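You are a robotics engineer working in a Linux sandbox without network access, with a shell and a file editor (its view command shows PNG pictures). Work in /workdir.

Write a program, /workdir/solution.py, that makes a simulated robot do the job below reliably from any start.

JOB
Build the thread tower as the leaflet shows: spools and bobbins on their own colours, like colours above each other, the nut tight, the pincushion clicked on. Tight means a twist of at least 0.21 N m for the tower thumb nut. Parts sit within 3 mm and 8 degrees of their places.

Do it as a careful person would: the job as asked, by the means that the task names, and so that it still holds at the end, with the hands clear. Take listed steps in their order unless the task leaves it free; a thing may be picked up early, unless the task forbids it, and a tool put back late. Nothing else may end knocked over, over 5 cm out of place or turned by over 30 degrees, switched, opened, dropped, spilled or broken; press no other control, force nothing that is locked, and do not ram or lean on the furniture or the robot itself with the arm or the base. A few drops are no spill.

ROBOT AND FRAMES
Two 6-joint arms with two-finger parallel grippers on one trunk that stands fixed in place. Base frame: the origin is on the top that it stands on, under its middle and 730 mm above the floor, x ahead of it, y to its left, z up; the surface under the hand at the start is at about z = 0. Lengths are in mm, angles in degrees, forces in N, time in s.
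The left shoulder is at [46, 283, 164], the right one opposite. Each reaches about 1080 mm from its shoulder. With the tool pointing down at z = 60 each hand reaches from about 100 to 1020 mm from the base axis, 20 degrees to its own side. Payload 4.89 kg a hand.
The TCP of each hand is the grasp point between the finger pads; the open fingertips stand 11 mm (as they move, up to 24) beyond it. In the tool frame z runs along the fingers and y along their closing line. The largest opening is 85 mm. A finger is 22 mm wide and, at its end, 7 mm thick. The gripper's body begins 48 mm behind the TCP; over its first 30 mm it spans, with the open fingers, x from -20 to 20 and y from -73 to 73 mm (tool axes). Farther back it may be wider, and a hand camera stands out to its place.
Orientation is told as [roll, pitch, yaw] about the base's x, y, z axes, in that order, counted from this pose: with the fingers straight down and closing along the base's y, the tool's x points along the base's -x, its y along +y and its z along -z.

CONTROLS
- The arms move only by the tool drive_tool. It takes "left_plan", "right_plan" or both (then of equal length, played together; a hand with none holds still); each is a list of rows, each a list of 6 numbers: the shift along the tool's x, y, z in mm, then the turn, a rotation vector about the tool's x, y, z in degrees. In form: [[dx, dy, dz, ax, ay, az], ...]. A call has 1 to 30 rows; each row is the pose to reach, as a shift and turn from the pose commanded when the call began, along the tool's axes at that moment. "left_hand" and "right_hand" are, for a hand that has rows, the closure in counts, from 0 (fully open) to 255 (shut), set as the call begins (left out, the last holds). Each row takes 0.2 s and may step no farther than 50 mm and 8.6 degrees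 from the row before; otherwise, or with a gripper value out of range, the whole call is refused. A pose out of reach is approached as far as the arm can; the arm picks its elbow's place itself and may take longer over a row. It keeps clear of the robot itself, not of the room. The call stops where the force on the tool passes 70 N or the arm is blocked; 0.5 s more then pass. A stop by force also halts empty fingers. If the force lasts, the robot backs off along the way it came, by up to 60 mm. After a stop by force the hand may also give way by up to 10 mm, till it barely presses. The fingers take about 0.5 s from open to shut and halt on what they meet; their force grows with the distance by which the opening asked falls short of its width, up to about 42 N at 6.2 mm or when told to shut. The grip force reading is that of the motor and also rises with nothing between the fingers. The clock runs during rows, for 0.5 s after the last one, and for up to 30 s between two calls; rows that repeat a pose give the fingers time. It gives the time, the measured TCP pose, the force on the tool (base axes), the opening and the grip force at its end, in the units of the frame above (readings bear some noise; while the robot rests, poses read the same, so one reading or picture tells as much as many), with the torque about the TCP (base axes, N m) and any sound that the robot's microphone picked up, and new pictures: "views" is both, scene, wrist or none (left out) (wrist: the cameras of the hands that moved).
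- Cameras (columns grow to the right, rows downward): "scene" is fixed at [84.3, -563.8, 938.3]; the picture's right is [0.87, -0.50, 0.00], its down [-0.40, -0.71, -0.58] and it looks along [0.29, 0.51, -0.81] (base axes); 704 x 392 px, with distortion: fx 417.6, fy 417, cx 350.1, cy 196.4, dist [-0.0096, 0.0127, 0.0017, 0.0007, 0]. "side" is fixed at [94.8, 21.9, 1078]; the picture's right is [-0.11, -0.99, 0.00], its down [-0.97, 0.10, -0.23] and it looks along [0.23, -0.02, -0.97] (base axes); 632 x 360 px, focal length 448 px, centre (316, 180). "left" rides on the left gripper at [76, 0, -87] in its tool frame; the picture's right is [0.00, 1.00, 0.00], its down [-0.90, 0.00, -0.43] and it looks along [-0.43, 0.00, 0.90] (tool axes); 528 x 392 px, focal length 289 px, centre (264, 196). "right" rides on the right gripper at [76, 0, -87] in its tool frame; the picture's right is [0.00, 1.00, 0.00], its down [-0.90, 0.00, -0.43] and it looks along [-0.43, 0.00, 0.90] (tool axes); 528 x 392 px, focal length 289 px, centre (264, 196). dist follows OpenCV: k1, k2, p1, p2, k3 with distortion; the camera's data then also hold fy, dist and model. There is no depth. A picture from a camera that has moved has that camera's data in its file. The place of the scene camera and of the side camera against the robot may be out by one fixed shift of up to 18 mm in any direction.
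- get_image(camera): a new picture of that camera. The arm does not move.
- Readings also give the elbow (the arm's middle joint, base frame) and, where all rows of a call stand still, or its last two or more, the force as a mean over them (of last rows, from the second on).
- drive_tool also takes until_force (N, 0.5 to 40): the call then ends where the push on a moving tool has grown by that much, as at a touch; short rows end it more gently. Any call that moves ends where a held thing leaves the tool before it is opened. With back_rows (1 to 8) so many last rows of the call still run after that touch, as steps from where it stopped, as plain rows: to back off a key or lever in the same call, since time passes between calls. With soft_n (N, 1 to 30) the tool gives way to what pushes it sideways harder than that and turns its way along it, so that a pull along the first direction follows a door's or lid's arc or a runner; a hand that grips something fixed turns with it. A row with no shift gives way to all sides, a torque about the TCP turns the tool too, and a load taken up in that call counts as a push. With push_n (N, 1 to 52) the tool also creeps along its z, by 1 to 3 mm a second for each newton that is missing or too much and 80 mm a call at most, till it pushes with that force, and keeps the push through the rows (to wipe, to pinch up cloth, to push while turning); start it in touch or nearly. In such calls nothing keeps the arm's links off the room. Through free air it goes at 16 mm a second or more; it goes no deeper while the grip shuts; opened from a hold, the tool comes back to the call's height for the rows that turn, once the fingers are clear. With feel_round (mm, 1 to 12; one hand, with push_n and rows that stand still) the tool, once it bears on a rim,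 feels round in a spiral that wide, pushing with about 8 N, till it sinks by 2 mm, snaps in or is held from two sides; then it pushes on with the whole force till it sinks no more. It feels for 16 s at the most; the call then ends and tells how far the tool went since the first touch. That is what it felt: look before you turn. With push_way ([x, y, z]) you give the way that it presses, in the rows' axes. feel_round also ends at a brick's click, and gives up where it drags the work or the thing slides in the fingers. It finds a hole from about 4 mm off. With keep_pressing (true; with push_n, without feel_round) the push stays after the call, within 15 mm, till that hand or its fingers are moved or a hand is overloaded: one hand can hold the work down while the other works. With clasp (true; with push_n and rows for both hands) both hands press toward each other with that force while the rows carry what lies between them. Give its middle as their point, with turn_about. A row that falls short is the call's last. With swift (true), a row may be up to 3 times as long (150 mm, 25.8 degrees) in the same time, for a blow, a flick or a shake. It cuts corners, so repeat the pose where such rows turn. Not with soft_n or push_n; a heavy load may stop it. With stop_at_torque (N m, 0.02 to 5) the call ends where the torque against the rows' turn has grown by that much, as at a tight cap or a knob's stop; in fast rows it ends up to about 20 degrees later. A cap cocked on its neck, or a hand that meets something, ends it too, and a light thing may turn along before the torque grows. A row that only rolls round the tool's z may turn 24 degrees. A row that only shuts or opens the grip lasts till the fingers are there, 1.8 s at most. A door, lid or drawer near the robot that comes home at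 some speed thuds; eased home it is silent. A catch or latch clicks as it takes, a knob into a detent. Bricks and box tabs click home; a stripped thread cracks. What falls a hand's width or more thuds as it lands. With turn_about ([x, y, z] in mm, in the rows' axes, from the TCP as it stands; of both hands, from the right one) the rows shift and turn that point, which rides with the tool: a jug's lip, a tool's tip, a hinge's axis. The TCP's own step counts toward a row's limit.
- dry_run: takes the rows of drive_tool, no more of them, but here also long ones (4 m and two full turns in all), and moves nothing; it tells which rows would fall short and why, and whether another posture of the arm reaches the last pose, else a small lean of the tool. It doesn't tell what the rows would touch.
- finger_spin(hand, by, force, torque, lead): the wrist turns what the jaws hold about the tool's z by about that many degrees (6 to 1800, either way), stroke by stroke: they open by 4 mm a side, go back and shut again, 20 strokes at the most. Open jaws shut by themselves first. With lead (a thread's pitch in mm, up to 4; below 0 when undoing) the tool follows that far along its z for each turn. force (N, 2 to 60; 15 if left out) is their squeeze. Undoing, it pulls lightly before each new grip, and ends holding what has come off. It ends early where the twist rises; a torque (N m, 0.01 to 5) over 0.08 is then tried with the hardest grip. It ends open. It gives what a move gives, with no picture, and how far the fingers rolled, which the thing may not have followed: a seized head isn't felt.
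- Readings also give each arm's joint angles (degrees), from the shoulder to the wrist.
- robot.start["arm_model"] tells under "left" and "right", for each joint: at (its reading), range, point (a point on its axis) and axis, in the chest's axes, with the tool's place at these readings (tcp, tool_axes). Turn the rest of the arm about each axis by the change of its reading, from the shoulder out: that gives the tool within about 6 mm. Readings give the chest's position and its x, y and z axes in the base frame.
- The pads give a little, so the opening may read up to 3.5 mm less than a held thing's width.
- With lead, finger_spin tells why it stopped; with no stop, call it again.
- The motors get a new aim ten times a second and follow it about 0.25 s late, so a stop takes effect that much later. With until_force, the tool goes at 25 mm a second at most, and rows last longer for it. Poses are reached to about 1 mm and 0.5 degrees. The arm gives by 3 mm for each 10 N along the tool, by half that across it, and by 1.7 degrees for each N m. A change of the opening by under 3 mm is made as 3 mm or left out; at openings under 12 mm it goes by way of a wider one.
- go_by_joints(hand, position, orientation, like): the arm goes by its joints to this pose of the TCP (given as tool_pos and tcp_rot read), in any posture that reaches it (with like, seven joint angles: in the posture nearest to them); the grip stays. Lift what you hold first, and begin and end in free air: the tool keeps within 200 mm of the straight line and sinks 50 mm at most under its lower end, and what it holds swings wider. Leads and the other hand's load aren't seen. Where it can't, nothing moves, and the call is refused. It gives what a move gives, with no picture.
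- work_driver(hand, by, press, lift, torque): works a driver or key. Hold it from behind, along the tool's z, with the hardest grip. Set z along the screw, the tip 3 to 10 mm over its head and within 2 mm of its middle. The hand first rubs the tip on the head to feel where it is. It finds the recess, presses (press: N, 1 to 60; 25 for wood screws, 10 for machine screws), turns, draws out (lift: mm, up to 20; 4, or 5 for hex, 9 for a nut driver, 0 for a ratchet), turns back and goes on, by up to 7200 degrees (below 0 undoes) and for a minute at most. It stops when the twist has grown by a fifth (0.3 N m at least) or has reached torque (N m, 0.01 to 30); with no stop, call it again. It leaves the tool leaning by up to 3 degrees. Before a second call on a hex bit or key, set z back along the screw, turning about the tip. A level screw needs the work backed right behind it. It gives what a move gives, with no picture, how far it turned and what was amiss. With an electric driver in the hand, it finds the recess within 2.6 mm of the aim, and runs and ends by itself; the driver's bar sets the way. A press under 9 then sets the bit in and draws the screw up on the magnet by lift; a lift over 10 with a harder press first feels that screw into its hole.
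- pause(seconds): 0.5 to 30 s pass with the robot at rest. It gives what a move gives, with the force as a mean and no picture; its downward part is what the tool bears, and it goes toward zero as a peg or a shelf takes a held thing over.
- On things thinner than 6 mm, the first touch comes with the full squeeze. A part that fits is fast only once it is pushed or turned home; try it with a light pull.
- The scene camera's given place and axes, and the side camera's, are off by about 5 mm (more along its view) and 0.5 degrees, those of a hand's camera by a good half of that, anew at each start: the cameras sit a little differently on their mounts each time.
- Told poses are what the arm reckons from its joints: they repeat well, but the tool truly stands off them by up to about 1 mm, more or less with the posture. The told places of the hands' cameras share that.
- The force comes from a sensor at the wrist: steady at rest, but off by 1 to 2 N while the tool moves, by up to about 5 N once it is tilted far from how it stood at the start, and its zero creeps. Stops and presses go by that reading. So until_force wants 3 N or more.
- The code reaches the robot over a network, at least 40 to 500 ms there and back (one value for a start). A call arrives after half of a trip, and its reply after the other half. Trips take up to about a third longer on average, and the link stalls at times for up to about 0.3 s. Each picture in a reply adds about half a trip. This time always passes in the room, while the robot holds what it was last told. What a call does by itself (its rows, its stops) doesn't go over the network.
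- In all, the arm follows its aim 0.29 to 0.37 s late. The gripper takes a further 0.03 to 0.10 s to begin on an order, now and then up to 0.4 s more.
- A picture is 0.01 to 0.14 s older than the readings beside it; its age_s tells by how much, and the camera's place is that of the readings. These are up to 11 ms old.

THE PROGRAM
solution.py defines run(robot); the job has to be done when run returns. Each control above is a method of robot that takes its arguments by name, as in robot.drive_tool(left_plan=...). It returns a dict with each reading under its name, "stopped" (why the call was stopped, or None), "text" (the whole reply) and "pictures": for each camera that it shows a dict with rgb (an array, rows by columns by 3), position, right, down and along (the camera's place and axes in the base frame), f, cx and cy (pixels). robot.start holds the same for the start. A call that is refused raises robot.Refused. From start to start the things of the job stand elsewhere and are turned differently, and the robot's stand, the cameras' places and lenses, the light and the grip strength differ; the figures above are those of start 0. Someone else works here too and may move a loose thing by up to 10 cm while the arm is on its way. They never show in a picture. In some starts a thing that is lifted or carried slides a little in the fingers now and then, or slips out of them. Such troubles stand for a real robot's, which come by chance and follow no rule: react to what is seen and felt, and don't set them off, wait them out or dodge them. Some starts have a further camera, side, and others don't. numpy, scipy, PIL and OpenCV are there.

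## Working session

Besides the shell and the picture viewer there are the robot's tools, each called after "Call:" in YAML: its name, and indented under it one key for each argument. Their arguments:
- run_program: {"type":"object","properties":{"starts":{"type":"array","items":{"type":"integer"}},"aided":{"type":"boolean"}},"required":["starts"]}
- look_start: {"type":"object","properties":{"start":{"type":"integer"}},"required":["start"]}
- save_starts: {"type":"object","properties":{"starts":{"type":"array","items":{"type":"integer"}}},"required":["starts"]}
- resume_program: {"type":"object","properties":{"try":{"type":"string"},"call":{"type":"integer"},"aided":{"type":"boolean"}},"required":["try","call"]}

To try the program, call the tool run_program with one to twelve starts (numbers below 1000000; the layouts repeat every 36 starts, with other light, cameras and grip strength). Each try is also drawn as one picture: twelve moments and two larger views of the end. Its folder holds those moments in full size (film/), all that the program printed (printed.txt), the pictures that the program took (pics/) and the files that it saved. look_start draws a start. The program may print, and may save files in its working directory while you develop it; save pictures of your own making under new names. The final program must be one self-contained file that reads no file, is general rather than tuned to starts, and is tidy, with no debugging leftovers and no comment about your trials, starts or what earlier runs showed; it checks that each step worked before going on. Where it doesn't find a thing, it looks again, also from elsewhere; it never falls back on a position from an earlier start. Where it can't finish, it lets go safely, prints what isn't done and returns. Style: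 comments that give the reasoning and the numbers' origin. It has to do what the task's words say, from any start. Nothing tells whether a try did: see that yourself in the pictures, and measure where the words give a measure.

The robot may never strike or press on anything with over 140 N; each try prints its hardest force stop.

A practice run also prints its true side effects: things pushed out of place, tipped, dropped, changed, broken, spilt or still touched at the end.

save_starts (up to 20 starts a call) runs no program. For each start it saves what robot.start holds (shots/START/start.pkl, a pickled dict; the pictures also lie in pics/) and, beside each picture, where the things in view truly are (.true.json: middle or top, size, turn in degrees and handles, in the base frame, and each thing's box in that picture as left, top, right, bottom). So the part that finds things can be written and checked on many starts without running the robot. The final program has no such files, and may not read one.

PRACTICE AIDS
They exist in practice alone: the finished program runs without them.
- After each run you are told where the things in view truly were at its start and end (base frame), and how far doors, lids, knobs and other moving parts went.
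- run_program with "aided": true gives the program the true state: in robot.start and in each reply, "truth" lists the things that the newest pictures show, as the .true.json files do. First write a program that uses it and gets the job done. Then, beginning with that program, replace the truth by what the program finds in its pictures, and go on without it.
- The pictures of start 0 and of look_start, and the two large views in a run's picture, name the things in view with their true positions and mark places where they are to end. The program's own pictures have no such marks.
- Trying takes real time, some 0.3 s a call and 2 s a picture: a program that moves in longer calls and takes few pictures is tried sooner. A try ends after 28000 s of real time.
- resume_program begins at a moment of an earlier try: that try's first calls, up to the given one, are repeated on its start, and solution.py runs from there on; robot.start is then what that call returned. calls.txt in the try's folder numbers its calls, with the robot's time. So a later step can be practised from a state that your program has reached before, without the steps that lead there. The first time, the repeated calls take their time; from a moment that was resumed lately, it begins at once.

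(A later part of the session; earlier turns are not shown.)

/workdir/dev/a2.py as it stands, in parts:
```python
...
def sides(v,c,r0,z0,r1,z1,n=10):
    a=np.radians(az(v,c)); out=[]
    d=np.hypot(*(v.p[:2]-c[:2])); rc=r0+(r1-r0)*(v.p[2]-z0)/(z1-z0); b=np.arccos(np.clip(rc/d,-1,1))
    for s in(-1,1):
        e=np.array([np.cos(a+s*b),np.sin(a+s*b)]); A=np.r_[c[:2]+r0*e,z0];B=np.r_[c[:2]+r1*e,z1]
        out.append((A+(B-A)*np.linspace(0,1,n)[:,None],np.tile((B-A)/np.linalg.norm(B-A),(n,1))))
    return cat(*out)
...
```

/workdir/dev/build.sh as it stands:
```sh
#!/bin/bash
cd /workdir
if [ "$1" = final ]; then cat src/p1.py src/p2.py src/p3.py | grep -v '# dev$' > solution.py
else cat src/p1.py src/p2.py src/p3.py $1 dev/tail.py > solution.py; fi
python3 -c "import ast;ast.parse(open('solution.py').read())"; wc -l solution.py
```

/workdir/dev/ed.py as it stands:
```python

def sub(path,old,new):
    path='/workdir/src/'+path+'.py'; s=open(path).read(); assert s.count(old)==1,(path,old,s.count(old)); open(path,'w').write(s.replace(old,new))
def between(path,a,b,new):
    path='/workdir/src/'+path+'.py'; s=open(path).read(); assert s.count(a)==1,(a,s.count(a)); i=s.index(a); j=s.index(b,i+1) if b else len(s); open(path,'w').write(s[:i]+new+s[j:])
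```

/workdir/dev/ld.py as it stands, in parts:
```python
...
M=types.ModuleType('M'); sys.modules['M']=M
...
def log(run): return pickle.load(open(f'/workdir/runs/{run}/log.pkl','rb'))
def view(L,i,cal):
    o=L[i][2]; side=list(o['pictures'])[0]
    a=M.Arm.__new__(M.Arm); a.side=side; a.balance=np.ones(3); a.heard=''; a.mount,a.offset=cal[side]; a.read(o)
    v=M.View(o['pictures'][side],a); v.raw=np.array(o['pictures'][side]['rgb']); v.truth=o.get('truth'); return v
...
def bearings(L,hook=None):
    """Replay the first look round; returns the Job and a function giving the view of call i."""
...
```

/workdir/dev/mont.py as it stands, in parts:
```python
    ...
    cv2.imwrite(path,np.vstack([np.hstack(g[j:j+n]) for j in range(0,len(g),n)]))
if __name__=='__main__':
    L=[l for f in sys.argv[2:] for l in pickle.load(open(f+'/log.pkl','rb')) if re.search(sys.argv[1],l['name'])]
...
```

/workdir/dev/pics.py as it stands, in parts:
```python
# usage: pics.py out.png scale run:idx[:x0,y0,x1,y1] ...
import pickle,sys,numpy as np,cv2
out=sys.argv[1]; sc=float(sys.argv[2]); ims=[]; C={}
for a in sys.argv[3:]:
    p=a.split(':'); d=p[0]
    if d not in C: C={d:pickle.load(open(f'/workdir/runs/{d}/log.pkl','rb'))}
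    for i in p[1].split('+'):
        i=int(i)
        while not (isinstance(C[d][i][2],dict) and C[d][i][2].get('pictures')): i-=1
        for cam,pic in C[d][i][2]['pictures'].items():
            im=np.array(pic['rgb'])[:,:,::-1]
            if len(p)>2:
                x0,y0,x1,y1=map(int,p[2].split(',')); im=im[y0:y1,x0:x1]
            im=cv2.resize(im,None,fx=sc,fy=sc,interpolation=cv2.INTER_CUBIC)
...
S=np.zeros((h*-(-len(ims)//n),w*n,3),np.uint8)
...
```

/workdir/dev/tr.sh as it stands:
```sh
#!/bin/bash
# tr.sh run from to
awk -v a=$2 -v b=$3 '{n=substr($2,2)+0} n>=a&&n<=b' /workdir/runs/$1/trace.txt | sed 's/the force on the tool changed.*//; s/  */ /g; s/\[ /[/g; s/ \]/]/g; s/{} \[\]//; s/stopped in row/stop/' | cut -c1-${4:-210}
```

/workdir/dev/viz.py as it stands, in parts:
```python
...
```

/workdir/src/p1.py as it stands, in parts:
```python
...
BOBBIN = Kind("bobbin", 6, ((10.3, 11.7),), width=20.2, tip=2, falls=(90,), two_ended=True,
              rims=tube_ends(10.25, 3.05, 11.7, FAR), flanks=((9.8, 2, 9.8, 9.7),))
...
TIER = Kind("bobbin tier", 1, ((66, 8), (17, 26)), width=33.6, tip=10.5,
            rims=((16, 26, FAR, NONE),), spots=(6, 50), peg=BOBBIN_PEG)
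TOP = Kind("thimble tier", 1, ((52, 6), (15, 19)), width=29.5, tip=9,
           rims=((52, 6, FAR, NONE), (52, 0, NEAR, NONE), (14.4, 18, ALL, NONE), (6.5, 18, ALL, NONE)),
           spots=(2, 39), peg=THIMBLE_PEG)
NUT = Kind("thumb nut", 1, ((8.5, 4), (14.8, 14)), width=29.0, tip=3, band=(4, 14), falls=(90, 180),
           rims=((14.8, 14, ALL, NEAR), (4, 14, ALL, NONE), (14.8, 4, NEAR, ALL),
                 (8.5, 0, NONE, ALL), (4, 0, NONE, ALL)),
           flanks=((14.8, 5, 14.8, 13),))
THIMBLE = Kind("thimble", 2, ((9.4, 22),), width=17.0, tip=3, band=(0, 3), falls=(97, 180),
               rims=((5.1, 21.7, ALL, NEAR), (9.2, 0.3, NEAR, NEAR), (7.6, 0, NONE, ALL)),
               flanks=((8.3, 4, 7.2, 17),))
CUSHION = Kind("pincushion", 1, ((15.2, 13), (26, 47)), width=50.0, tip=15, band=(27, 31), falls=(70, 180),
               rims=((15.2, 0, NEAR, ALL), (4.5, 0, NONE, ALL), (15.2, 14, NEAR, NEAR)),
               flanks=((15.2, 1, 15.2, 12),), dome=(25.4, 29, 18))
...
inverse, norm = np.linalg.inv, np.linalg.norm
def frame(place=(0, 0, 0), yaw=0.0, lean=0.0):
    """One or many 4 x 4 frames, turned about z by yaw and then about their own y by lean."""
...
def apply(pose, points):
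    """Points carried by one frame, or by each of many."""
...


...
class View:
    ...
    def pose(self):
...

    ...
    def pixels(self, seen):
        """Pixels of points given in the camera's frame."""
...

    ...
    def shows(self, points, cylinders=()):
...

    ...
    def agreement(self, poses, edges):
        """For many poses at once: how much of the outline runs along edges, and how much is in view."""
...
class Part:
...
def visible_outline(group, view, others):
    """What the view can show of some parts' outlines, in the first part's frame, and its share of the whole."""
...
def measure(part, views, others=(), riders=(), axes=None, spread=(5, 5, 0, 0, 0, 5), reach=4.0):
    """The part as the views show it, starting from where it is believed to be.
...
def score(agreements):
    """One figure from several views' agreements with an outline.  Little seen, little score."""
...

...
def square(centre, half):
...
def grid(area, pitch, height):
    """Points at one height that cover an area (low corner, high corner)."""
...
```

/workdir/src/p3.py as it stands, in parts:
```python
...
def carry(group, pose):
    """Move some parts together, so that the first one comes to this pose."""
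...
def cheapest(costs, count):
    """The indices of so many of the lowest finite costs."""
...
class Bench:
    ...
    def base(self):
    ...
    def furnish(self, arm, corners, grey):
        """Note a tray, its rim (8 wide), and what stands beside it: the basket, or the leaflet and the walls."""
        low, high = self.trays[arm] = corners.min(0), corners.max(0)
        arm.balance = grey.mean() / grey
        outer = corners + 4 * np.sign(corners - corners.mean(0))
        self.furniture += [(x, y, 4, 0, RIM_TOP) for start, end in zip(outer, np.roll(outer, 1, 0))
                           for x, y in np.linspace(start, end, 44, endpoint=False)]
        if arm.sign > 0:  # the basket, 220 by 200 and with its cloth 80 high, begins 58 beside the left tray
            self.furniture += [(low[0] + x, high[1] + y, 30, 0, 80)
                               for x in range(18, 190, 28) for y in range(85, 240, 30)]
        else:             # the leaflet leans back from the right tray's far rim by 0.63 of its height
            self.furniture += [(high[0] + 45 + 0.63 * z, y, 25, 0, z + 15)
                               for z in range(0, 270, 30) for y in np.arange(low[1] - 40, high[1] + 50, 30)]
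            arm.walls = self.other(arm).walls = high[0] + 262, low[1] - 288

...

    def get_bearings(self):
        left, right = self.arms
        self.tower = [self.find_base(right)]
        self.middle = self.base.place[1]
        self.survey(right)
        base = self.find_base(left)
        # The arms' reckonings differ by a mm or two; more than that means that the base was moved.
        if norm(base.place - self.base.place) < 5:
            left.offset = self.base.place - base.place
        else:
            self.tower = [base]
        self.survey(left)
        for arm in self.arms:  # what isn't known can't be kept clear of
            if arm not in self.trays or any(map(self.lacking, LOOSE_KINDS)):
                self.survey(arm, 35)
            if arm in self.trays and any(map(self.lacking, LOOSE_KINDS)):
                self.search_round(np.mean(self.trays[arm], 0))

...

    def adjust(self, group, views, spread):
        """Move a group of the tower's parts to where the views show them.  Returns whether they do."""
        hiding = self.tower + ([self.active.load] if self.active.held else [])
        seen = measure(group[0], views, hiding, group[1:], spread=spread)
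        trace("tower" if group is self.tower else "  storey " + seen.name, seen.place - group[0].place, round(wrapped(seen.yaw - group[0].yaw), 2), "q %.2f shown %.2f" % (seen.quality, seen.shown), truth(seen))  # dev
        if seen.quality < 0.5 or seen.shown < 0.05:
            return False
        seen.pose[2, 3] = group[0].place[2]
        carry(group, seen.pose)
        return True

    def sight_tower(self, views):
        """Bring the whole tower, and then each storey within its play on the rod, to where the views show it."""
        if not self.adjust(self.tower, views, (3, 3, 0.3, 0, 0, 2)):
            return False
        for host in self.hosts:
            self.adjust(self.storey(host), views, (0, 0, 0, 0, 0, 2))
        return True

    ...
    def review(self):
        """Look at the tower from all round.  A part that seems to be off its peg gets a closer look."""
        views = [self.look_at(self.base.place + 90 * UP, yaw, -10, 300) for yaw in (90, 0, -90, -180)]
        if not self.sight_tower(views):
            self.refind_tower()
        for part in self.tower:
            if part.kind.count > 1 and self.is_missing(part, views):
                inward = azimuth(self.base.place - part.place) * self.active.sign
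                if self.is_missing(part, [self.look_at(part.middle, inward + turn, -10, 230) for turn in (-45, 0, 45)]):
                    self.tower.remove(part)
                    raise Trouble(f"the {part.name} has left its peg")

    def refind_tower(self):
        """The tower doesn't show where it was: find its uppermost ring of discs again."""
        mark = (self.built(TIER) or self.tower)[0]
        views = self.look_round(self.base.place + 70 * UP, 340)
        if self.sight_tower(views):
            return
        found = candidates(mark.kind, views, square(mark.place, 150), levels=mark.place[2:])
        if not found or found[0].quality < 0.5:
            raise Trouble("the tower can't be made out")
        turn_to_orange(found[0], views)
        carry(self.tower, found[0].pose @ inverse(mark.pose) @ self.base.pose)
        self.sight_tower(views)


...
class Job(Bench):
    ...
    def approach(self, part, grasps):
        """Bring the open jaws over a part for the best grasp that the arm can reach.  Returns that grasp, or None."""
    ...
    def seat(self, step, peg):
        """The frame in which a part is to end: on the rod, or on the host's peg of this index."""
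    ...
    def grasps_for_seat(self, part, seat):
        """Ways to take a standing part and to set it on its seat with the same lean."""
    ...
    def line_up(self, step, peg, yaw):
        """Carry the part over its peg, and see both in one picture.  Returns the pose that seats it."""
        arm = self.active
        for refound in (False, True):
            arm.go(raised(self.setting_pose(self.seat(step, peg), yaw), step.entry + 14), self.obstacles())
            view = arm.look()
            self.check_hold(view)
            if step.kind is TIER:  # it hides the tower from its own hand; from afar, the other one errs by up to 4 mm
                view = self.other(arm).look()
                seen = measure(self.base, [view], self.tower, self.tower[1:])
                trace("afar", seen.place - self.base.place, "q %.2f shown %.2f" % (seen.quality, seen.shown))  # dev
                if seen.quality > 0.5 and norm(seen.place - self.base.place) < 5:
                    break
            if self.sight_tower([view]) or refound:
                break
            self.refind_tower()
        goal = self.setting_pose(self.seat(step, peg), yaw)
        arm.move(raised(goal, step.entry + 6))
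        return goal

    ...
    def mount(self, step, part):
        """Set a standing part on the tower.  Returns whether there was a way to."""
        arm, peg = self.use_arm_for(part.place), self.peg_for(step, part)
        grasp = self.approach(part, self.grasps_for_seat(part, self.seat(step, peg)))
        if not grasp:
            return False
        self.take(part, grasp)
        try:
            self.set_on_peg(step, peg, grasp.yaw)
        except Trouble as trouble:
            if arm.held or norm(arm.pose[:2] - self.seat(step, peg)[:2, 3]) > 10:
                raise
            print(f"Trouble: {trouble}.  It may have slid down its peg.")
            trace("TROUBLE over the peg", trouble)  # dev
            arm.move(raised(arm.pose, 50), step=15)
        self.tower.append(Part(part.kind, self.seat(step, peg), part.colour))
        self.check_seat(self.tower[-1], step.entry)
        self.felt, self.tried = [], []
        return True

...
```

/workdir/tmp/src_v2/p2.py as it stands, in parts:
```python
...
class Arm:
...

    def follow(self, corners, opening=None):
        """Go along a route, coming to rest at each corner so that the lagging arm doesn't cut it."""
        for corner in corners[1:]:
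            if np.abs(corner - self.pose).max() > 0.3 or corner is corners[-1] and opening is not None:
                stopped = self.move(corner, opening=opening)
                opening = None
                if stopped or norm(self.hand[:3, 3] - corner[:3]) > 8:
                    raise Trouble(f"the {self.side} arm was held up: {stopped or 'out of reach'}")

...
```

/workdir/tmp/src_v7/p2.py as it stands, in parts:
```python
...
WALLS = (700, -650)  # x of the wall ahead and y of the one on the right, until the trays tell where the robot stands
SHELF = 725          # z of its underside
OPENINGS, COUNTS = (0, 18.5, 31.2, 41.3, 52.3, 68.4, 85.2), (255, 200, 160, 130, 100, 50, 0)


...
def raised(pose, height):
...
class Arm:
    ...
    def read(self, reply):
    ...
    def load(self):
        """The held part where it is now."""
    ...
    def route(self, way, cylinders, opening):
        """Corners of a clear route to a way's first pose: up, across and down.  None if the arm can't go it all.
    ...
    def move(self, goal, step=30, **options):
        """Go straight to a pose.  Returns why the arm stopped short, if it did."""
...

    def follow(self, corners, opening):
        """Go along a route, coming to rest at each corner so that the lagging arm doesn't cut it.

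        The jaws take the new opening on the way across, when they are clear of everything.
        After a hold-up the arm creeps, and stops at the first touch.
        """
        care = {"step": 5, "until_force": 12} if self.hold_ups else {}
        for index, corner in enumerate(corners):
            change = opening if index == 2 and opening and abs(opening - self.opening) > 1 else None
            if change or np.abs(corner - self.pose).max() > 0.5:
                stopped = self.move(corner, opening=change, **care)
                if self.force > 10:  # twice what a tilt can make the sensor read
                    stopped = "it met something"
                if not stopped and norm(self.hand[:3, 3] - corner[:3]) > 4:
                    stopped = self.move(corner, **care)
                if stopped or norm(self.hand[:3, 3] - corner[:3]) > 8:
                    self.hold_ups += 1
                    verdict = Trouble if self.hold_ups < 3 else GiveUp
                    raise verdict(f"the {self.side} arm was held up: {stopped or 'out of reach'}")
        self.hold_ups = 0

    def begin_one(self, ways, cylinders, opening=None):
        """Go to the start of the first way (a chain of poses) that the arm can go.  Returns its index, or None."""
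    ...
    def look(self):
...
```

View /workdir/tmp/a.png

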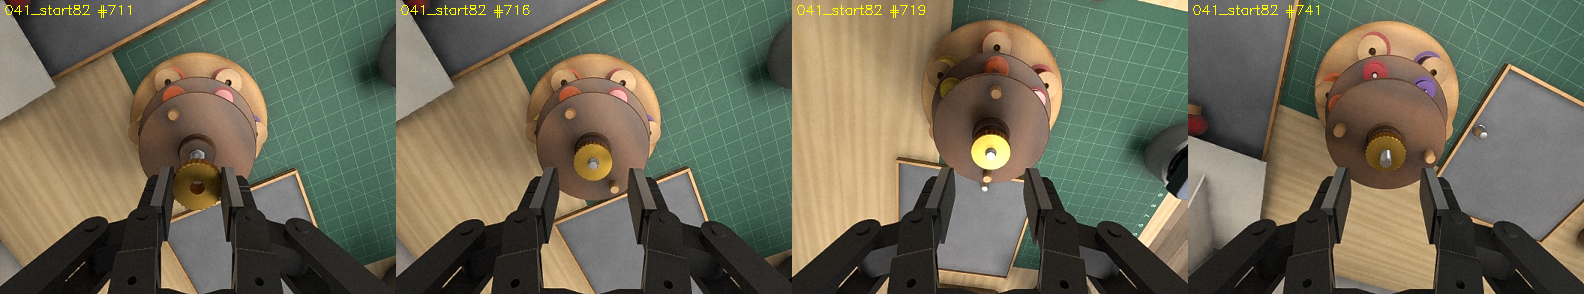

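```bash
cd /workdir; python3 dev/pics.py tmp/a.png 2 041_start82:719+741+750:150,30,380,270; dev/tr.sh 041_start82 560 742 200 | grep -E "tower \[|review yellow bobbin|storey" | cut -c1-120; dev/tr.sh 041_start82 717 733 200 | sed 's/.stops so far.*//' | cut -c1-150; grep -c "" runs/041_start82/calls.txt; python3 - <<'E'
import pickle
L=pickle.load(open('/workdir/runs/041_start82/log.pkl','rb'))
print([(i,o['heard']) for i,(n,k,o) in enumerate(L) if isinstance(o,dict) and o.get('heard')])
E
```

```text
 994.1 #567 tower [0.5 0.51 0.] 0.22 q 0.74 shown 0.20 
 994.1 #567 storey base [0. 0. 0.] 0.11 q 0.74 shown 0.23 
 994.1 #567 storey bobbin tier [0. 0. 0.] -0.43 q 0.80 shown 0.22 
1025.5 #587 tower [-0.44 -0.25 0.34] 0.08 q 0.76 shown 1.47 
1025.5 #587 storey base [0. 0. 0.] -0.09 q 0.77 shown 1.59 
1025.5 #587 storey bobbin tier [0. 0. 0.] 0.23 q 0.76 shown 1.09 
1025.5 #587 storey thimble tier [0. 0. 0.] 1.31 q 0.72 shown 3.69 
1025.5 #587 review yellow bobbin [-0.16 0.31 0.] q 0.62 shown 1.10
1222.6 #711 tower [0.63 0.04 0.03] -0.2 q 0.77 shown 0.17 
1222.6 #711 storey base [0. 0. 0.] 0.01 q 0.82 shown 0.16 
1222.6 #711 storey bobbin tier [0. 0. 0.] -0.02 q 0.81 shown 0.09 
1222.6 #711 storey thimble tier [0. 0. 0.] -0.03 q 0.72 shown 0.57 
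1232.2 #718 drive r [316.58 -30.56 224. 100.03 0.] 5 miss [0.29 -0.28 -0.7] F [0.1, -0.8, 0.4] w 42.4 {} [
1233.2 #719 drive r [316.69 -30.63 224.21 99.99 0.] 1 miss [-0.07 -0.33 -0.49] F [0.3, -1.0, 0.1] w 42.4 {'views': 'wrist'} [
1235.8 #720 drive r [316.58 -30.56 184. 100.03 0.] 9 miss [-0.04 -0.13 -0.1] F [0.2, -0.4, 0.3] w 42.4 {'until_force': 8} [
1299.9 #721 spin [316.56 -31.9 181. -109.69 -0.8] [0.07, 0.03, -0.02] [
1362.2 #722 spin [316.5 -31.97 177.1 -80.01 -0.7] [0.08, 0.01, -0.02] [
1366.2 #723 drive r [316.5 -31.97 176. 40.24 0.] 16 miss [0.28 -0.33 -0.8] F [0.5, -0.3, -0.2] w 44.4 {} [
1367.1 #724 drive r [316.54 -32.21 176.4 40.32 -0.05] 1 miss [0.1 0.24 -0.6] F [-1.2, 1.4, 0.8] w 28.8 {'right_hand': 255} [
1373.9 #725 drive r [316.5 -31.97 175.79 -19.76 0.] 30 miss [0.31 -0.04 -1.01] F [-0.5, -0.4, 3.0] w 28.8 {'stop_at_torque': 0.3} [
1373.9 #725 twist 0.01
1375.1 #726 drive r [316.42 -31.96 176.09 -19.77 -0.06] 1 miss [0.15 0.11 0.69] F [0.2, -0.3, 0.2] w 42.4 {'right_hand': 128} [
1377.4 #727 drive r [316.5 -31.97 176. 40.24 0.] 8 miss [-0.34 -0.07 0.7] F [0.4, -0.7, 0.2] w 42.4 {} [
1379.0 #728 drive r [316.58 -31.9 175.79 40.26 -0.03] 1 miss [-0.23 -0.07 0.49] F [0.1, -0.7, 0.5] w 28.8 {'right_hand': 255} [
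1385.8 #729 drive r [316.5 -31.97 175.79 -19.76 0.] 30 miss [-0.33 -0.03 0.69] F [0.9, -0.6, 0.0] w 28.8 {'stop_at_torque': 0.3} [
1385.8 #729 twist 0.01
1386.7 #730 drive r [316.6 -31.99 175.58 -19.77 -0.] 1 miss [-0.23 -0.03 0.48] F [0.7, -0.3, -0.1] w 42.4 {'right_hand': 128} [
1389.1 #731 drive r [316.5 -31.97 176. 40.24 0.] 8 miss [-0.06 -0.23 -0.4] F [-0.1, -0.3, 0.3] w 42.4 {} [
1390.3 #732 drive r [316.56 -32.01 176.12 40.29 -0.] 1 miss [-0.09 0.2 -0.38] F [-0.6, 0.9, 0.9] w 28.8 {'right_hand': 255} [
1397.0 #733 drive r [316.5 -31.97 175.79 -19.76 0.] 30 miss [-0.01 -0.03 -0.51] F [0.7, -0.6, 0.4] w 28.8 {'stop_at_torque': 0.3} [
1397.0 #733 twist 0.09
1648
[]
```

View /workdir/tmp/a.png

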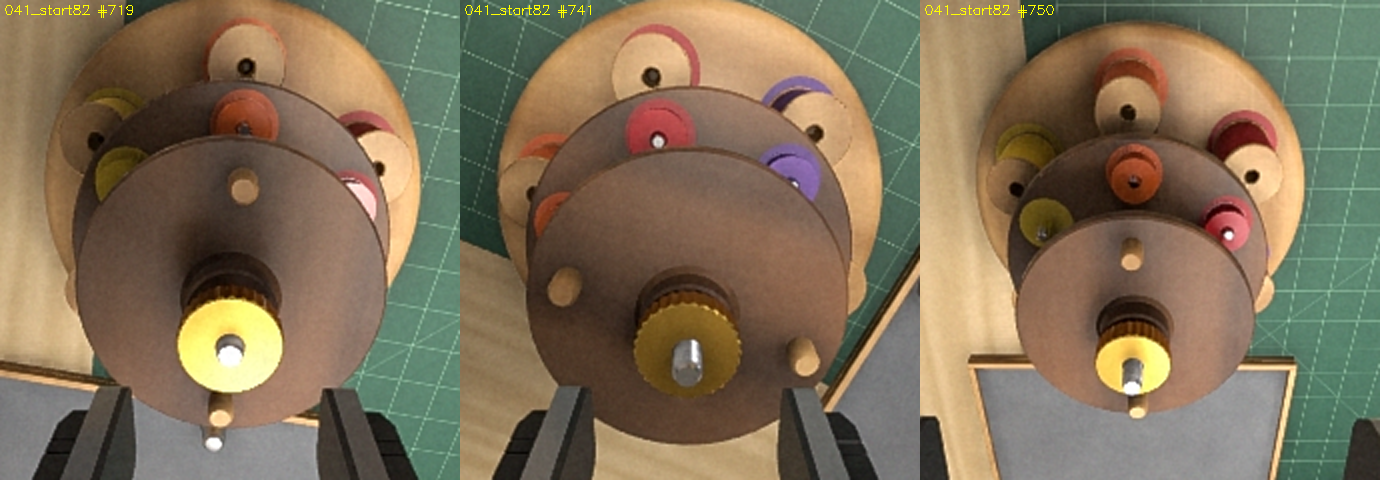

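```bash
cd /workdir; cat > dev/t22.py <<'E'
from ld import *
import time
def tower_upto(J,place,yaw,last):
    J.tower=[M.Part(M.BASE,M.frame((*place,0),yaw))]
    for st in M.STEPS:
        for peg in (range(st.kind.count) if st.kind.count>1 else [None]):
            J.tower.append(M.Part(st.kind,J.seat(st,peg),peg if st.kind.count==6 else None))
        if st.kind is M.NUT: J.tower[-1].pose[2,3]=159
        if st.kind is last: break
def coarse(J,views,half=12,pitch=1.5):
    pl=M.grid(M.square(J.base.place,half),pitch,0).reshape(-1,3)
    yaws=np.arange(-8,9,2.)
    poses=M.frame(np.repeat(pl,len(yaws),0),J.base.yaw+np.tile(yaws,len(pl)))
    sc=M.score([v.agreement(poses,M.visible_outline(J.tower,v,J.tower)[0]) for v in views])
    return poses[sc.argmax()],sc.max()
if __name__=='__main__':
    L=log('041_start82'); J,V=bearings(L)
    for i in (587,711,716,719,741,744,747,750,753,757,760,763):
        tower_upto(J,(316.5,-30.6),-84.8,M.NUT if i>720 else M.TOP); v=V(i); t=time.time()
        p,s=coarse(J,[v]); M.carry(J.tower,p); m=M.measure(J.base,[v],J.tower,J.tower[1:])
        print(i,L[i][2]['time'],m.place,round(m.yaw,1),'%.2f q %.2f'%(s,m.quality),'%.1fs'%(time.time()-t), v.pixels(M.apply(M.inverse(v.pose),[574,-164,10])), v.shows(np.array([[574,-164,10.]])))
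E
python3 dev/t22.py
```

```text
MORE ['bobbin tier', 'thimble tier', 'thumb nut', 'pincushion', 'thimble']
587 1025.5 [315.64 -30.53   0.  ] -85.0 0.48 q 0.74 0.1s [ 446.83 -193.19] [False]
711 1222.6 [316.56 -30.43   0.  ] -85.2 0.47 q 0.70 0.1s [  2.06 154.85] [False]
716 1230.2 [316.46 -30.5    0.  ] -85.1 0.49 q 0.71 0.1s [  5.26 154.63] [ True]
719 1233.2 [316.21 -30.64   0.  ] -85.1 0.47 q 0.66 0.1s [-10.76 -79.17] [False]
741 1410.3 [316.26 -31.03   0.  ] -84.7 0.52 q 0.77 0.1s [ 97.67 270.36] [ True]
744 1415.3 [321.19 -34.03   0.  ] -87.1 0.49 q 0.72 0.2s [431.79 217.11] [ True]
747 1419.7 [321.95 -34.02   0.  ] -87.0 0.49 q 0.71 0.2s [188.52 269.09] [ True]
750 1424.0 [322.   -33.41   0.  ] -86.8 0.45 q 0.66 0.1s [3.69 6.49] [ True]
753 1428.4 [321.36 -33.4    0.  ] -86.9 0.45 q 0.68 0.2s [ 446.47 -190.73] [False]
757 1437.6 [321.62 -33.85   0.  ] -86.9 0.50 q 0.70 0.1s [354.3  287.62] [ True]
760 1442.0 [322.06 -33.69   0.  ] -86.9 0.51 q 0.71 0.1s [108.98 245.71] [ True]
763 1446.4 [322.   -33.24   0.  ] -87.0 0.42 q 0.63 0.1s [106.77 -92.26] [False]
```

```bash
cd /workdir && for f in runs/0{31,38,40,41}_*/trace.txt; do awk -v n=$(echo $f | cut -d/ -f2) '/ spin /{on=1} / twist /{tw=$4} on&&/ tower \[/{s=$0; sub(/.*tower \[/,"",s); gsub(/\]/,"",s); split(s,a," "); d=sqrt(a[1]^2+a[2]^2); o=o sprintf(" %.1f/%.1f",d,a[4])} END{if(on)printf "%s %s%s | ", substr(n,10), tw, o}' $f; done; echo; dev/tr.sh 031_start36 380 470 200 | grep -E "spin|twist|tower \[|seat|TROUBLE|review" | cut -c1-170 | head -20
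```

```text
36 0.36 0.5/-0.1 0.5/-0.3 0.2/0.2 0.2/-0.2 | 37 0.35 0.3/-0.3 0.3/-0.1 0.1/0.1 0.5/0.0 | 38 0.4 0.9/0.5 0.3/-0.2 0.5/0.2 0.2/0.1 | 39 0.37 0.6/-0.0 0.4/-0.3 0.7/0.2 0.7/-0.0 | 40 0.34 0.3/-0.3 0.4/-0.1 0.2/0.1 0.2/-0.0 | 41 0.31 0.6/-0.5 0.3/0.0 0.5/0.1 0.4/0.2 | 42 0.53 0.7/0.1 0.4/-0.3 0.6/-0.3 0.5/0.5 | 45 0.31 1.0/0.2 0.5/-1.1 0.4/0.1 0.6/0.2 | 43 0.3 0.4/-0.1 0.5/-0.1 0.8/-0.1 0.2/-0.1 0.3/0.2 | 44 0.37 0.2/0.4 0.2/-0.1 0.6/-0.4 0.3/-0.0 0.6/0.4 | 46 0.37 0.2/0.1 0.5/-0.1 0.5/0.0 0.4/-0.1 0.1/0.0 0.2/0.0 | 47 0.48 0.4/-0.4 0.5/-0.2 0.0/0.2 0.5/0.1 0.2/-0.1 0.3/0.0 | 48 0.33 0.3/0.1 0.6/0.3 0.7/-0.3 0.4/-0.0 0.1/0.0 | 49 0.41 0.5/-0.6 0.3/-0.1 | 50 0.35 0.1/-0.1 0.1/-0.3 0.3/0.2 0.6/0.2 0.5/0.0 | 51 0.46 0.2/-0.6 0.5/-0.5 1.0/0.2 0.3/-0.1 0.5/0.2 | 52 0.38 0.9/0.5 0.7/-0.2 0.2/-0.2 0.1/0.1 0.7/0.3 | 53 0.33 0.4/0.0 0.2/0.4 1.0/-1.2 | 54 0.46 0.2/-0.2 0.6/0.0 0.7/-0.1 0.1/0.1 0.3/-0.0 | 55 0.32 1.1/-0.2 0.3/0.1 0.3/0.2 0.7/-0.2 0.1/-0.1 0.5/0.1 | 72 0.36 0.3/-0.2 0.2/0.3 0.2/-0.3 0.2/-0.1 0.2/0.0 | 73 0.37 0.4/-0.2 0.6/-0.2 0.6/0.1 0.6/0.2 0.7/0.1 | 74 0.48 0.4/-0.1 0.4/0.3 0.6/-0.4 0.4/-0.1 0.4/0.2 | 75 0.35 0.3/-0.4 0.4/0.3 0.4/-0.5 0.6/0.2 0.3/-0.1 | 76 0.35 0.2/0.1 0.5/-0.1 0.4/-0.3 0.3/0.1 0.3/0.2 | 77 0.35 0.4/-0.1 0.3/-0.0 0.7/-0.4 0.6/0.1 0.6/0.3 | 78 0.37 0.2/-0.2 0.5/0.3 0.3/-0.4 0.1/-0.1 0.1/0.2 | 79 0.38 0.4/-0.3 0.3/-0.1 0.2/0.3 0.3/-0.2 0.3/0.0 | 80 0.38 0.2/-0.5 0.4/0.0 0.4/-0.2 0.5/0.2 0.5/-0.1 | 81 0.33 1.0/-0.1 0.2/0.2 0.3/-0.4 0.9/-0.6 0.8/-0.1 1.1/0.7 | 85 0.3 0.3/-0.1 0.6/0.4 0.2/-0.3 0.4/0.1 0.3/-0.1 | 89 0.38 0.7/-0.0 0.3/0.0 0.5/0.1 0.9/-0.2 0.6/0.0 0.4/0.2 | 108 0.33 0.3/-0.1 0.4/0.1 0.3/-0.4 0.0/0.1 0.3/0.1 | 109 0.34 0.5/-0.2 0.6/-0.1 0.6/0.1 0.4/0.1 0.5/-0.1 | 116 0.35 0.4/0.6 0.4/0.5 0.5/-0.7 0.2/0.0 0.3/0.2 | 117 0.36 0.7/-0.1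 0.3/0.0 0.9/-0.3 0.4/0.2 0.2/0.1 | 82 0.31 1.9/-0.5 1.2/-1.4 1.9/-0.3 1.3/-1.4 2.0/-0.2 2.5/0.0 1.9/-0.4 1.8/-1.2 1.6/-0.7 1.3/-1.4 1.8/-0.4 1.9/-0.4 2.1/-0.1 2.1/-0.1 2.2/0.1 1.2/-1.2 1.4/-0.8 2.6/0.1 2.4/0.1 1.4/-1.0 2.0/-0.5 1.3/-1.2 2.0/-0.4 2.7/0.2 1.7/-0.4 2.6/0.4 1.2/-0.8 1.4/-1.4 2.0/-0.4 1.3/-1.3 1.5/-0.6 2.8/0.3 1.8/-0.6 0.9/-0.7 2.0/-0.5 1.5/-1.5 1.9/-0.5 1.2/-1.3 2.1/-0.5 1.3/-1.4 1.1/-0.9 1.5/-1.3 2.2/-0.2 2.6/0.4 1.7/-1.1 2.6/-0.1 | 83 0.34 0.3/-0.1 0.4/0.1 1.4/-0.5 1.0/0.3 0.3/0.0 | 86 0.35 0.2/-0.2 0.6/-0.3 0.3/0.9 0.5/-0.4 0.4/-0.1 | 88 0.36 0.6/0.2 0.7/-0.2 1.0/0.2 0.2/-0.1 0.4/0.1 | 90 0.31 0.7/-0.3 0.6/-0.1 0.6/0.2 0.4/-0.0 0.3/-0.1 | 91 0.38 0.3/-0.3 0.5/-0.1 1.3/-0.3 0.4/0.5 0.5/0.0 | 
 714.8 #381 twist 0.36
 718.4 #384 seat thumb nut [-0.64 -0.61 0.] q 0.74 shown 0.75
 737.0 #397 tower [0.23 -0.39 -0.17] -0.05 q 0.76 shown 0.27 
 743.6 #402 seat thimble [0.12 0.32 0.] q 0.76 shown 1.00 turn 0.0 
 761.4 #414 tower [-0.4 0.26 0.27] -0.29 q 0.72 shown 0.27 
 767.9 #419 seat thimble [-0.06 -0.03 0.] q 0.90 shown 1.00 turn 0.2 
 782.8 #429 tower [0.06 -0.23 0.09] 0.17 q 0.61 shown 0.24 
 795.0 #438 seat pincushion [0.07 -0.28 0.] q 0.71 shown 1.00 turn 0.0 
 814.8 #451 tower [0.22 -0.1 0.12] -0.18 q 0.73 shown 1.41 
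 814.8 #451 review green spool [-0.41 0.09 0.] q 0.66 shown 1.77
 814.8 #451 review yellow spool [-0. 0.55 0.] q 0.64 shown 1.75
 814.8 #451 review purple spool [0.47 -0.38 0.] q 0.76 shown 1.74
 814.8 #451 review blue spool [0.22 -0.24 0.] q 0.77 shown 1.79
 814.8 #451 review red spool [-0.13 0.43 0.] q 0.77 shown 1.77
 814.8 #451 review orange spool [0.16 -0.02 0.] q 0.73 shown 1.82
 814.8 #451 review green bobbin [-0.66 -0.7 0.] q 0.62 shown 1.10
 814.8 #451 review blue bobbin [0.01 -0.03 0.] q 0.75 shown 1.18
 814.8 #451 review orange bobbin [0.36 0.38 0.] q 0.70 shown 1.20
 814.8 #451 review red bobbin [-3.05 -0.13 0.] q 0.43 shown 1.10
 814.8 #451 review purple bobbin [-0.14 -0.24 0.] q 0.79 shown 1.14
```

```bash
cd /workdir && python3 - <<'E'
import sys; sys.path.insert(0,'dev')
from ed import sub, between
s=open('src/p3.py').read()
a=s.index("            if step.kind is TIER:  # it hides the tower"); b=s.index("                break\n            self.refind_tower()")
s=s[:a]+"            if step.kind is TIER or self.sight_tower([view]) or refound:\n"+s[b:]
open('src/p3.py','w').write(s)
sub('p3','''        grasp = self.approach(part, self.grasps_for_seat(part, self.seat(step, peg)))
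''','''        if step.kind is TIER:  # once in the hand, it hides the tower
            self.refind_tower()
        grasp = self.approach(part, self.grasps_for_seat(part, self.seat(step, peg)))
''')
sub('p3','''        """The tower doesn't show where it was: find its uppermost ring of discs again."""''',
'''        """Look at the tower from three sides.  If it has left its place, find its uppermost ring of discs again."""''')
sub('p3','''    def adjust(self, group, views, spread):
        """Move a group of the tower's parts to where the views show them.  Returns whether they do."""
        hiding = self.tower + ([self.active.load] if self.active.held else [])
        seen = measure(group[0], views, hiding, group[1:], spread=spread)
''','''    def hiding(self):
        return self.tower + ([self.active.load] if self.active.held else [])

    def adjust(self, group, views, spread=(3, 3, 0.3, 0, 0, 2)):
        """Move a group of the tower's parts to where the views show them.  Returns whether they do."""
        seen = measure(group[0], views, self.hiding(), group[1:], spread=spread)
''')
sub('p3','''        if not self.adjust(self.tower, views, (3, 3, 0.3, 0, 0, 2)):
            return False
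''','''        if not self.adjust(self.tower, views):  # a fit draws it in from 3 mm off; a nudge may have taken it farther
            believed, (x, y, turn) = self.base.pose, np.mgrid[-18:19:1.5, -18:19:1.5, -8:9:2].reshape(3, -1)
            poses = believed @ frame(np.c_[x, y, 0 * x], turn)
            matches = [view.agreement(poses, visible_outline(self.tower, view, self.hiding())[0]) for view in views]
            carry(self.tower, poses[score(matches).argmax()])
            if not self.adjust(self.tower, views):
                carry(self.tower, believed)
                return False
''')
sub('p3','''    def get_bearings(self):
        left, right = self.arms
''','''    def get_bearings(self):
        left, right = self.arms
        for arm in self.arms:  # a hand may begin close to the wall, or behind the leaflet: lift it, and draw it in
            lifted = raised(arm.pose, max(0, LEAFLET_TOP + 50 - arm.pose[2]))
            arm.follow([lifted, np.r_[min(lifted[0], 450), lifted[1:]]])
''')
sub('p3','for z in range(0, 270, 30) for y in np.arange(low[1] - 40, high[1] + 50, 30)]','for z in range(0, LEAFLET_TOP, 30) for y in np.arange(low[1] - 40, high[1] + 50, 30)]')
sub('p3','by 0.63 of its height','by 0.57 of its height')
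sub('p3','high[0] + 45 + 0.63 * z','high[0] + 48 + 0.57 * z')
sub('p2','def follow(self, corners, opening):','def follow(self, corners, opening=None):')
sub('p2','''SHELF = 725          # z of its underside
''','''SHELF = 725          # z of its underside
LEAFLET_TOP = 275
''')
E
dev/build.sh; awk 'length>120 && !/# dev$/ {print FILENAME": "FNR}' src/*.py; grep -n "def line_up" -A18 src/p3.py; cat > dev/t23.py <<'E'
from ld import *
from t22 import tower_upto
M.trace=lambda *a: print('   ',*a)
for run,pl,yaw,last,idx in (('041_start84',(222.6,-83.6),3,M.TIER,(288,291,294)),('041_start87',(322.5,-80.5),-89,M.TIER,(218,221,224)),('041_start82',(316.5,-30.6),-84.8,M.NUT,(744,747,750,753)),('041_start82',(350.5,-60.6),-84.8,M.NUT,(744,747,750,753)),('041_start82',(350.5,-60.6),-84.8,M.NUT,(741,))):
    t=M.trace; M.trace=lambda *a:None
    L=log(run); J,V=bearings(L); M.trace=t; print(run,[ (a.side,J.trays.get(a)) for a in J.arms][1]); tower_upto(J,pl,yaw,last); print(J.sight_tower([V(i) for i in idx]),J.base.place)
E
cd dev && python3 t23.py
```

```text
1826 solution.py
606:    def line_up(self, step, peg, yaw):
607-        """Carry the part over its peg, and see both in one picture.  Returns the pose that seats it."""
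608-        arm = self.active
609-        for refound in (False, True):
610-            arm.go(raised(self.setting_pose(self.seat(step, peg), yaw), step.entry + 14), self.obstacles())
611-            view = arm.look()
612-            self.check_hold(view)
613-            if step.kind is TIER or self.sight_tower([view]) or refound:
614-                break
615-            self.refind_tower()
616-        goal = self.setting_pose(self.seat(step, peg), yaw)
617-        arm.move(raised(goal, step.entry + 6))
618-        return goal
619-
620-    def thread(self, goal, entry):
621-        """Lower the part over its peg until it bears on its seat.  A bobbin stops short, or it would rock its tier.
622-
623-        Where a part rubs, a light push takes it on.  Only where that fails does it stand on a rim and
624-        have to feel for the hole: feeling round on the peg would drag the tower about.Traceback (most recent call last):
  File "/workdir/dev/t23.py", line 6, in <module>
    L=log(run); J,V=bearings(L); M.trace=t; print(run,[ (a.side,J.trays.get(a)) for a in J.arms][1]); tower_upto(J,pl,yaw,last); print(J.sight_tower([V(i) for i in idx]),J.base.place)
                    ~~~~~~~~^^^
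  File "/workdir/dev/ld.py", line 32, in bearings
    try: J.get_bearings()
         ~~~~~~~~~~~~~~^^
  File "sol", line 1128, in get_bearings
  File "sol", line 726, in pose
AttributeError: 'FA' object has no attribute 'aim'
```

```bash
cd /workdir && python3 - <<'E'
import sys; sys.path.insert(0,'dev')
from ed import sub, between
sub('p3','''        for arm in self.arms:  # a hand may begin close to the wall, or behind the leaflet: lift it, and draw it in
            lifted = raised(arm.pose, max(0, LEAFLET_TOP + 50 - arm.pose[2]))
            arm.follow([lifted, np.r_[min(lifted[0], 450), lifted[1:]]])
''','')
sub('p3','''    def find_base(self, arm):''','''    def draw_in(self):
        """A hand may begin close to the wall, or behind the leaflet: lift it over that, and bring it over the trays."""
        for arm in self.arms:
            lifted = raised(arm.pose, max(0, LEAFLET_TOP + 50 - arm.pose[2]))
            arm.follow([lifted, np.r_[min(lifted[0], 450), lifted[1:]]])

    def find_base(self, arm):''')
sub('p3','''        self.get_bearings()
        troubled''','''        self.draw_in()
        self.get_bearings()
        troubled''')
sub('p2','LEAFLET_TOP = 275\n','LEAFLET_TOP = 275    # z of its upper edge\n')
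E
dev/build.sh; cd dev && python3 t23.py | cut -c1-150
```

```text
1830 solution.py
041_start84 ('right', (array([ 210.  , -508.44]), array([ 488.  , -230.44])))
    tower [-0.19 -1.53 -0.13] -0.19 q 0.29 shown 1.21 
    tower [ 0.71 -0.04  0.57] 0.02 q 0.82 shown 1.20 
      storey base [0. 0. 0.] -0.21 q 0.74 shown 0.91 
      storey bobbin tier [0. 0. 0.] 0.07 q 0.89 shown 2.80 
True [222.12 -89.71   0.  ]
041_start87 ('right', (array([ 212. , -508.4]), array([ 488. , -230.4])))
    tower [-0.24  1.05 -0.01] 0.53 q 0.28 shown 1.21 
    tower [ 0.37 -0.6   0.07] -0.05 q 0.83 shown 1.21 
      storey base [0. 0. 0.] 0.22 q 0.76 shown 0.93 
      storey bobbin tier [0. 0. 0.] -0.12 q 0.94 shown 2.79 
True [319.77 -75.15   0.  ]
MORE ['bobbin tier', 'thimble tier', 'thumb nut', 'pincushion', 'thimble']
041_start82 ('right', None)
    tower [ 2.08 -1.04  0.77] 0.07 q 0.35 shown 1.46 
    tower [ 0.43 -0.5   0.3 ] -0.02 q 0.68 shown 1.47 
      storey base [0. 0. 0.] 0.1 q 0.74 shown 1.61 
      storey bobbin tier [0. 0. 0.] -2.05 q 0.73 shown 1.08 
      storey thimble tier [0. 0. 0.] -1.9 q 0.69 shown 3.01 
True [321.68 -33.68   0.  ]
MORE ['bobbin tier', 'thimble tier', 'thumb nut', 'pincushion', 'thimble']
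041_start82 ('right', None)
    tower [-0.57 -0.72 -0.08] 0.33 q 0.09 shown 1.43 
    tower [-0.77 -0.19  0.29] 0.83 q 0.18 shown 1.44 
False [350.5 -60.6   0. ]
MORE ['bobbin tier', 'thimble tier', 'thumb nut', 'pincushion', 'thimble']
041_start82 ('right', None)
    tower [-0.78 -0.44 -0.03] -1.07 q 0.08 shown 0.30 
    tower [0.87 0.34 0.06] 0.42 q 0.18 shown 0.30 
False [350.5 -60.6   0. ]
```

```bash
cd /workdir && cat dev/x_skip.py; cat dev/x_slip2.py; python3 - <<'E'
import sys; sys.path.insert(0,'dev')
from ed import sub, between
sub('p2','''class GiveUp(Exception):''','''class HeldUp(Trouble):
    """The arm did not get to the end of its route."""


class GiveUp(Exception):''')
sub('p2','verdict = Trouble if','verdict = HeldUp if')
sub('p2','''                stopped = self.move(corner, opening=change, **care)
                if self.force > 10:  # twice what a tilt can make the sensor read
                    stopped = "it met something"
''','''                before = self.pose
                stopped = self.move(corner, opening=change, **care)
                if self.force > 10:  # twice what a tilt can make the sensor read
                    stopped = "it met something"
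                    self.move(before, step=15)
''')
sub('p3','''        arm.begin_one(poses[cheapest(costs, 20), None], obstacles, opening)
        return arm.look()''','''        try:
            arm.begin_one(poses[cheapest(costs, 20), None], obstacles, opening)
        except HeldUp as trouble:  # a picture from where it stopped may still serve
            print(f"Trouble: {trouble}.")
        return arm.look()''')
sub('p3','REVIEW_AFTER = (BOBBIN, TOP, NUT, CUSHION)  # each makes the pegs below harder to get at, or may shake them','REVIEW_AFTER = (BOBBIN, TOP, NUT, THIMBLE, CUSHION)  # what follows each makes the pegs below harder to get at')
E
```

```text
# Pretend that one bobbin was set although it stays on the tray, and hide that until a chosen review.
_mount, _review = Job.mount, Job.review
_S = {}
def _m(self, step, part):
    if part.kind is BOBBIN and part.colour == int(abs(self.base.place[0])) % 6 and 'skipped' not in _S:
        _S['skipped'] = part; self.loose.remove(part); self.furniture += part.cylinders()
        self.tower.append(Part(BOBBIN, self.seat(step, part.colour), part.colour)); trace('SKIP', part.name)
        return True
    return _mount(self, step, part)
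def _r(self):
    if 'done' not in _S and self.tower[-1].kind is not WHEN(self): return
    if 'done' not in _S: self.furniture.remove(_S['skipped'].cylinders()[0])
    _S['done'] = 1
    _review(self)
Job.mount, Job.review = _m, _r
WHEN = lambda job: NUT if job.middle < 0 else TOP


# Let the small parts fall during their first lift, leaning, so that they land any way up.
_line_up = Job.line_up
_D = {}
def _lu(self, step, peg, yaw):
    arm = self.active; key = (step.kind, len(self.built(step.kind)))
    if _D.get(key, 0) < {THIMBLE: 2, NUT: 1, CUSHION: 1, TOP: 1, BOBBIN: 1}.get(step.kind, 0) and key[1] < 2:
        _D[key] = _D.get(key, 0) + 1; rng = np.random.default_rng(int(abs(arm.pose[0]) * 100))
        up = raised(arm.pose, rng.uniform(30, 60))
        arm.move(up)
        up[4] -= np.sign(up[4] - 5) * rng.uniform(20, 45) * (0.3 if step.kind.spots else 1)
        arm.move(up)
        trace("FORCED DROP", arm.held.name)
        arm.jaws(arm.opening + 10); arm.move(raised(arm.pose, 60)); arm.jaws(0)
    return _line_up(self, step, peg, yaw)
Job.line_up = _lu
```

```bash
cd /workdir && grep -n "HeldUp\|REVIEW_AFTER =" src/*.py | cut -c1-140 && sed -i 's/^WHEN = .*/WHEN = lambda job: THIMBLE/' dev/x_skip.py && dev/build.sh dev/x_skip.py
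```

```text
src/p2.py:23:class HeldUp(Trouble):
src/p2.py:281:                    verdict = HeldUp if self.hold_ups < 3 else GiveUp
src/p3.py:117:        except HeldUp as trouble:  # a picture from where it stopped may still serve
src/p3.py:376:REVIEW_AFTER = (BOBBIN, TOP, NUT, THIMBLE, CUSHION)  # what follows each makes the pegs below harder to get at
1857 solution.py
```

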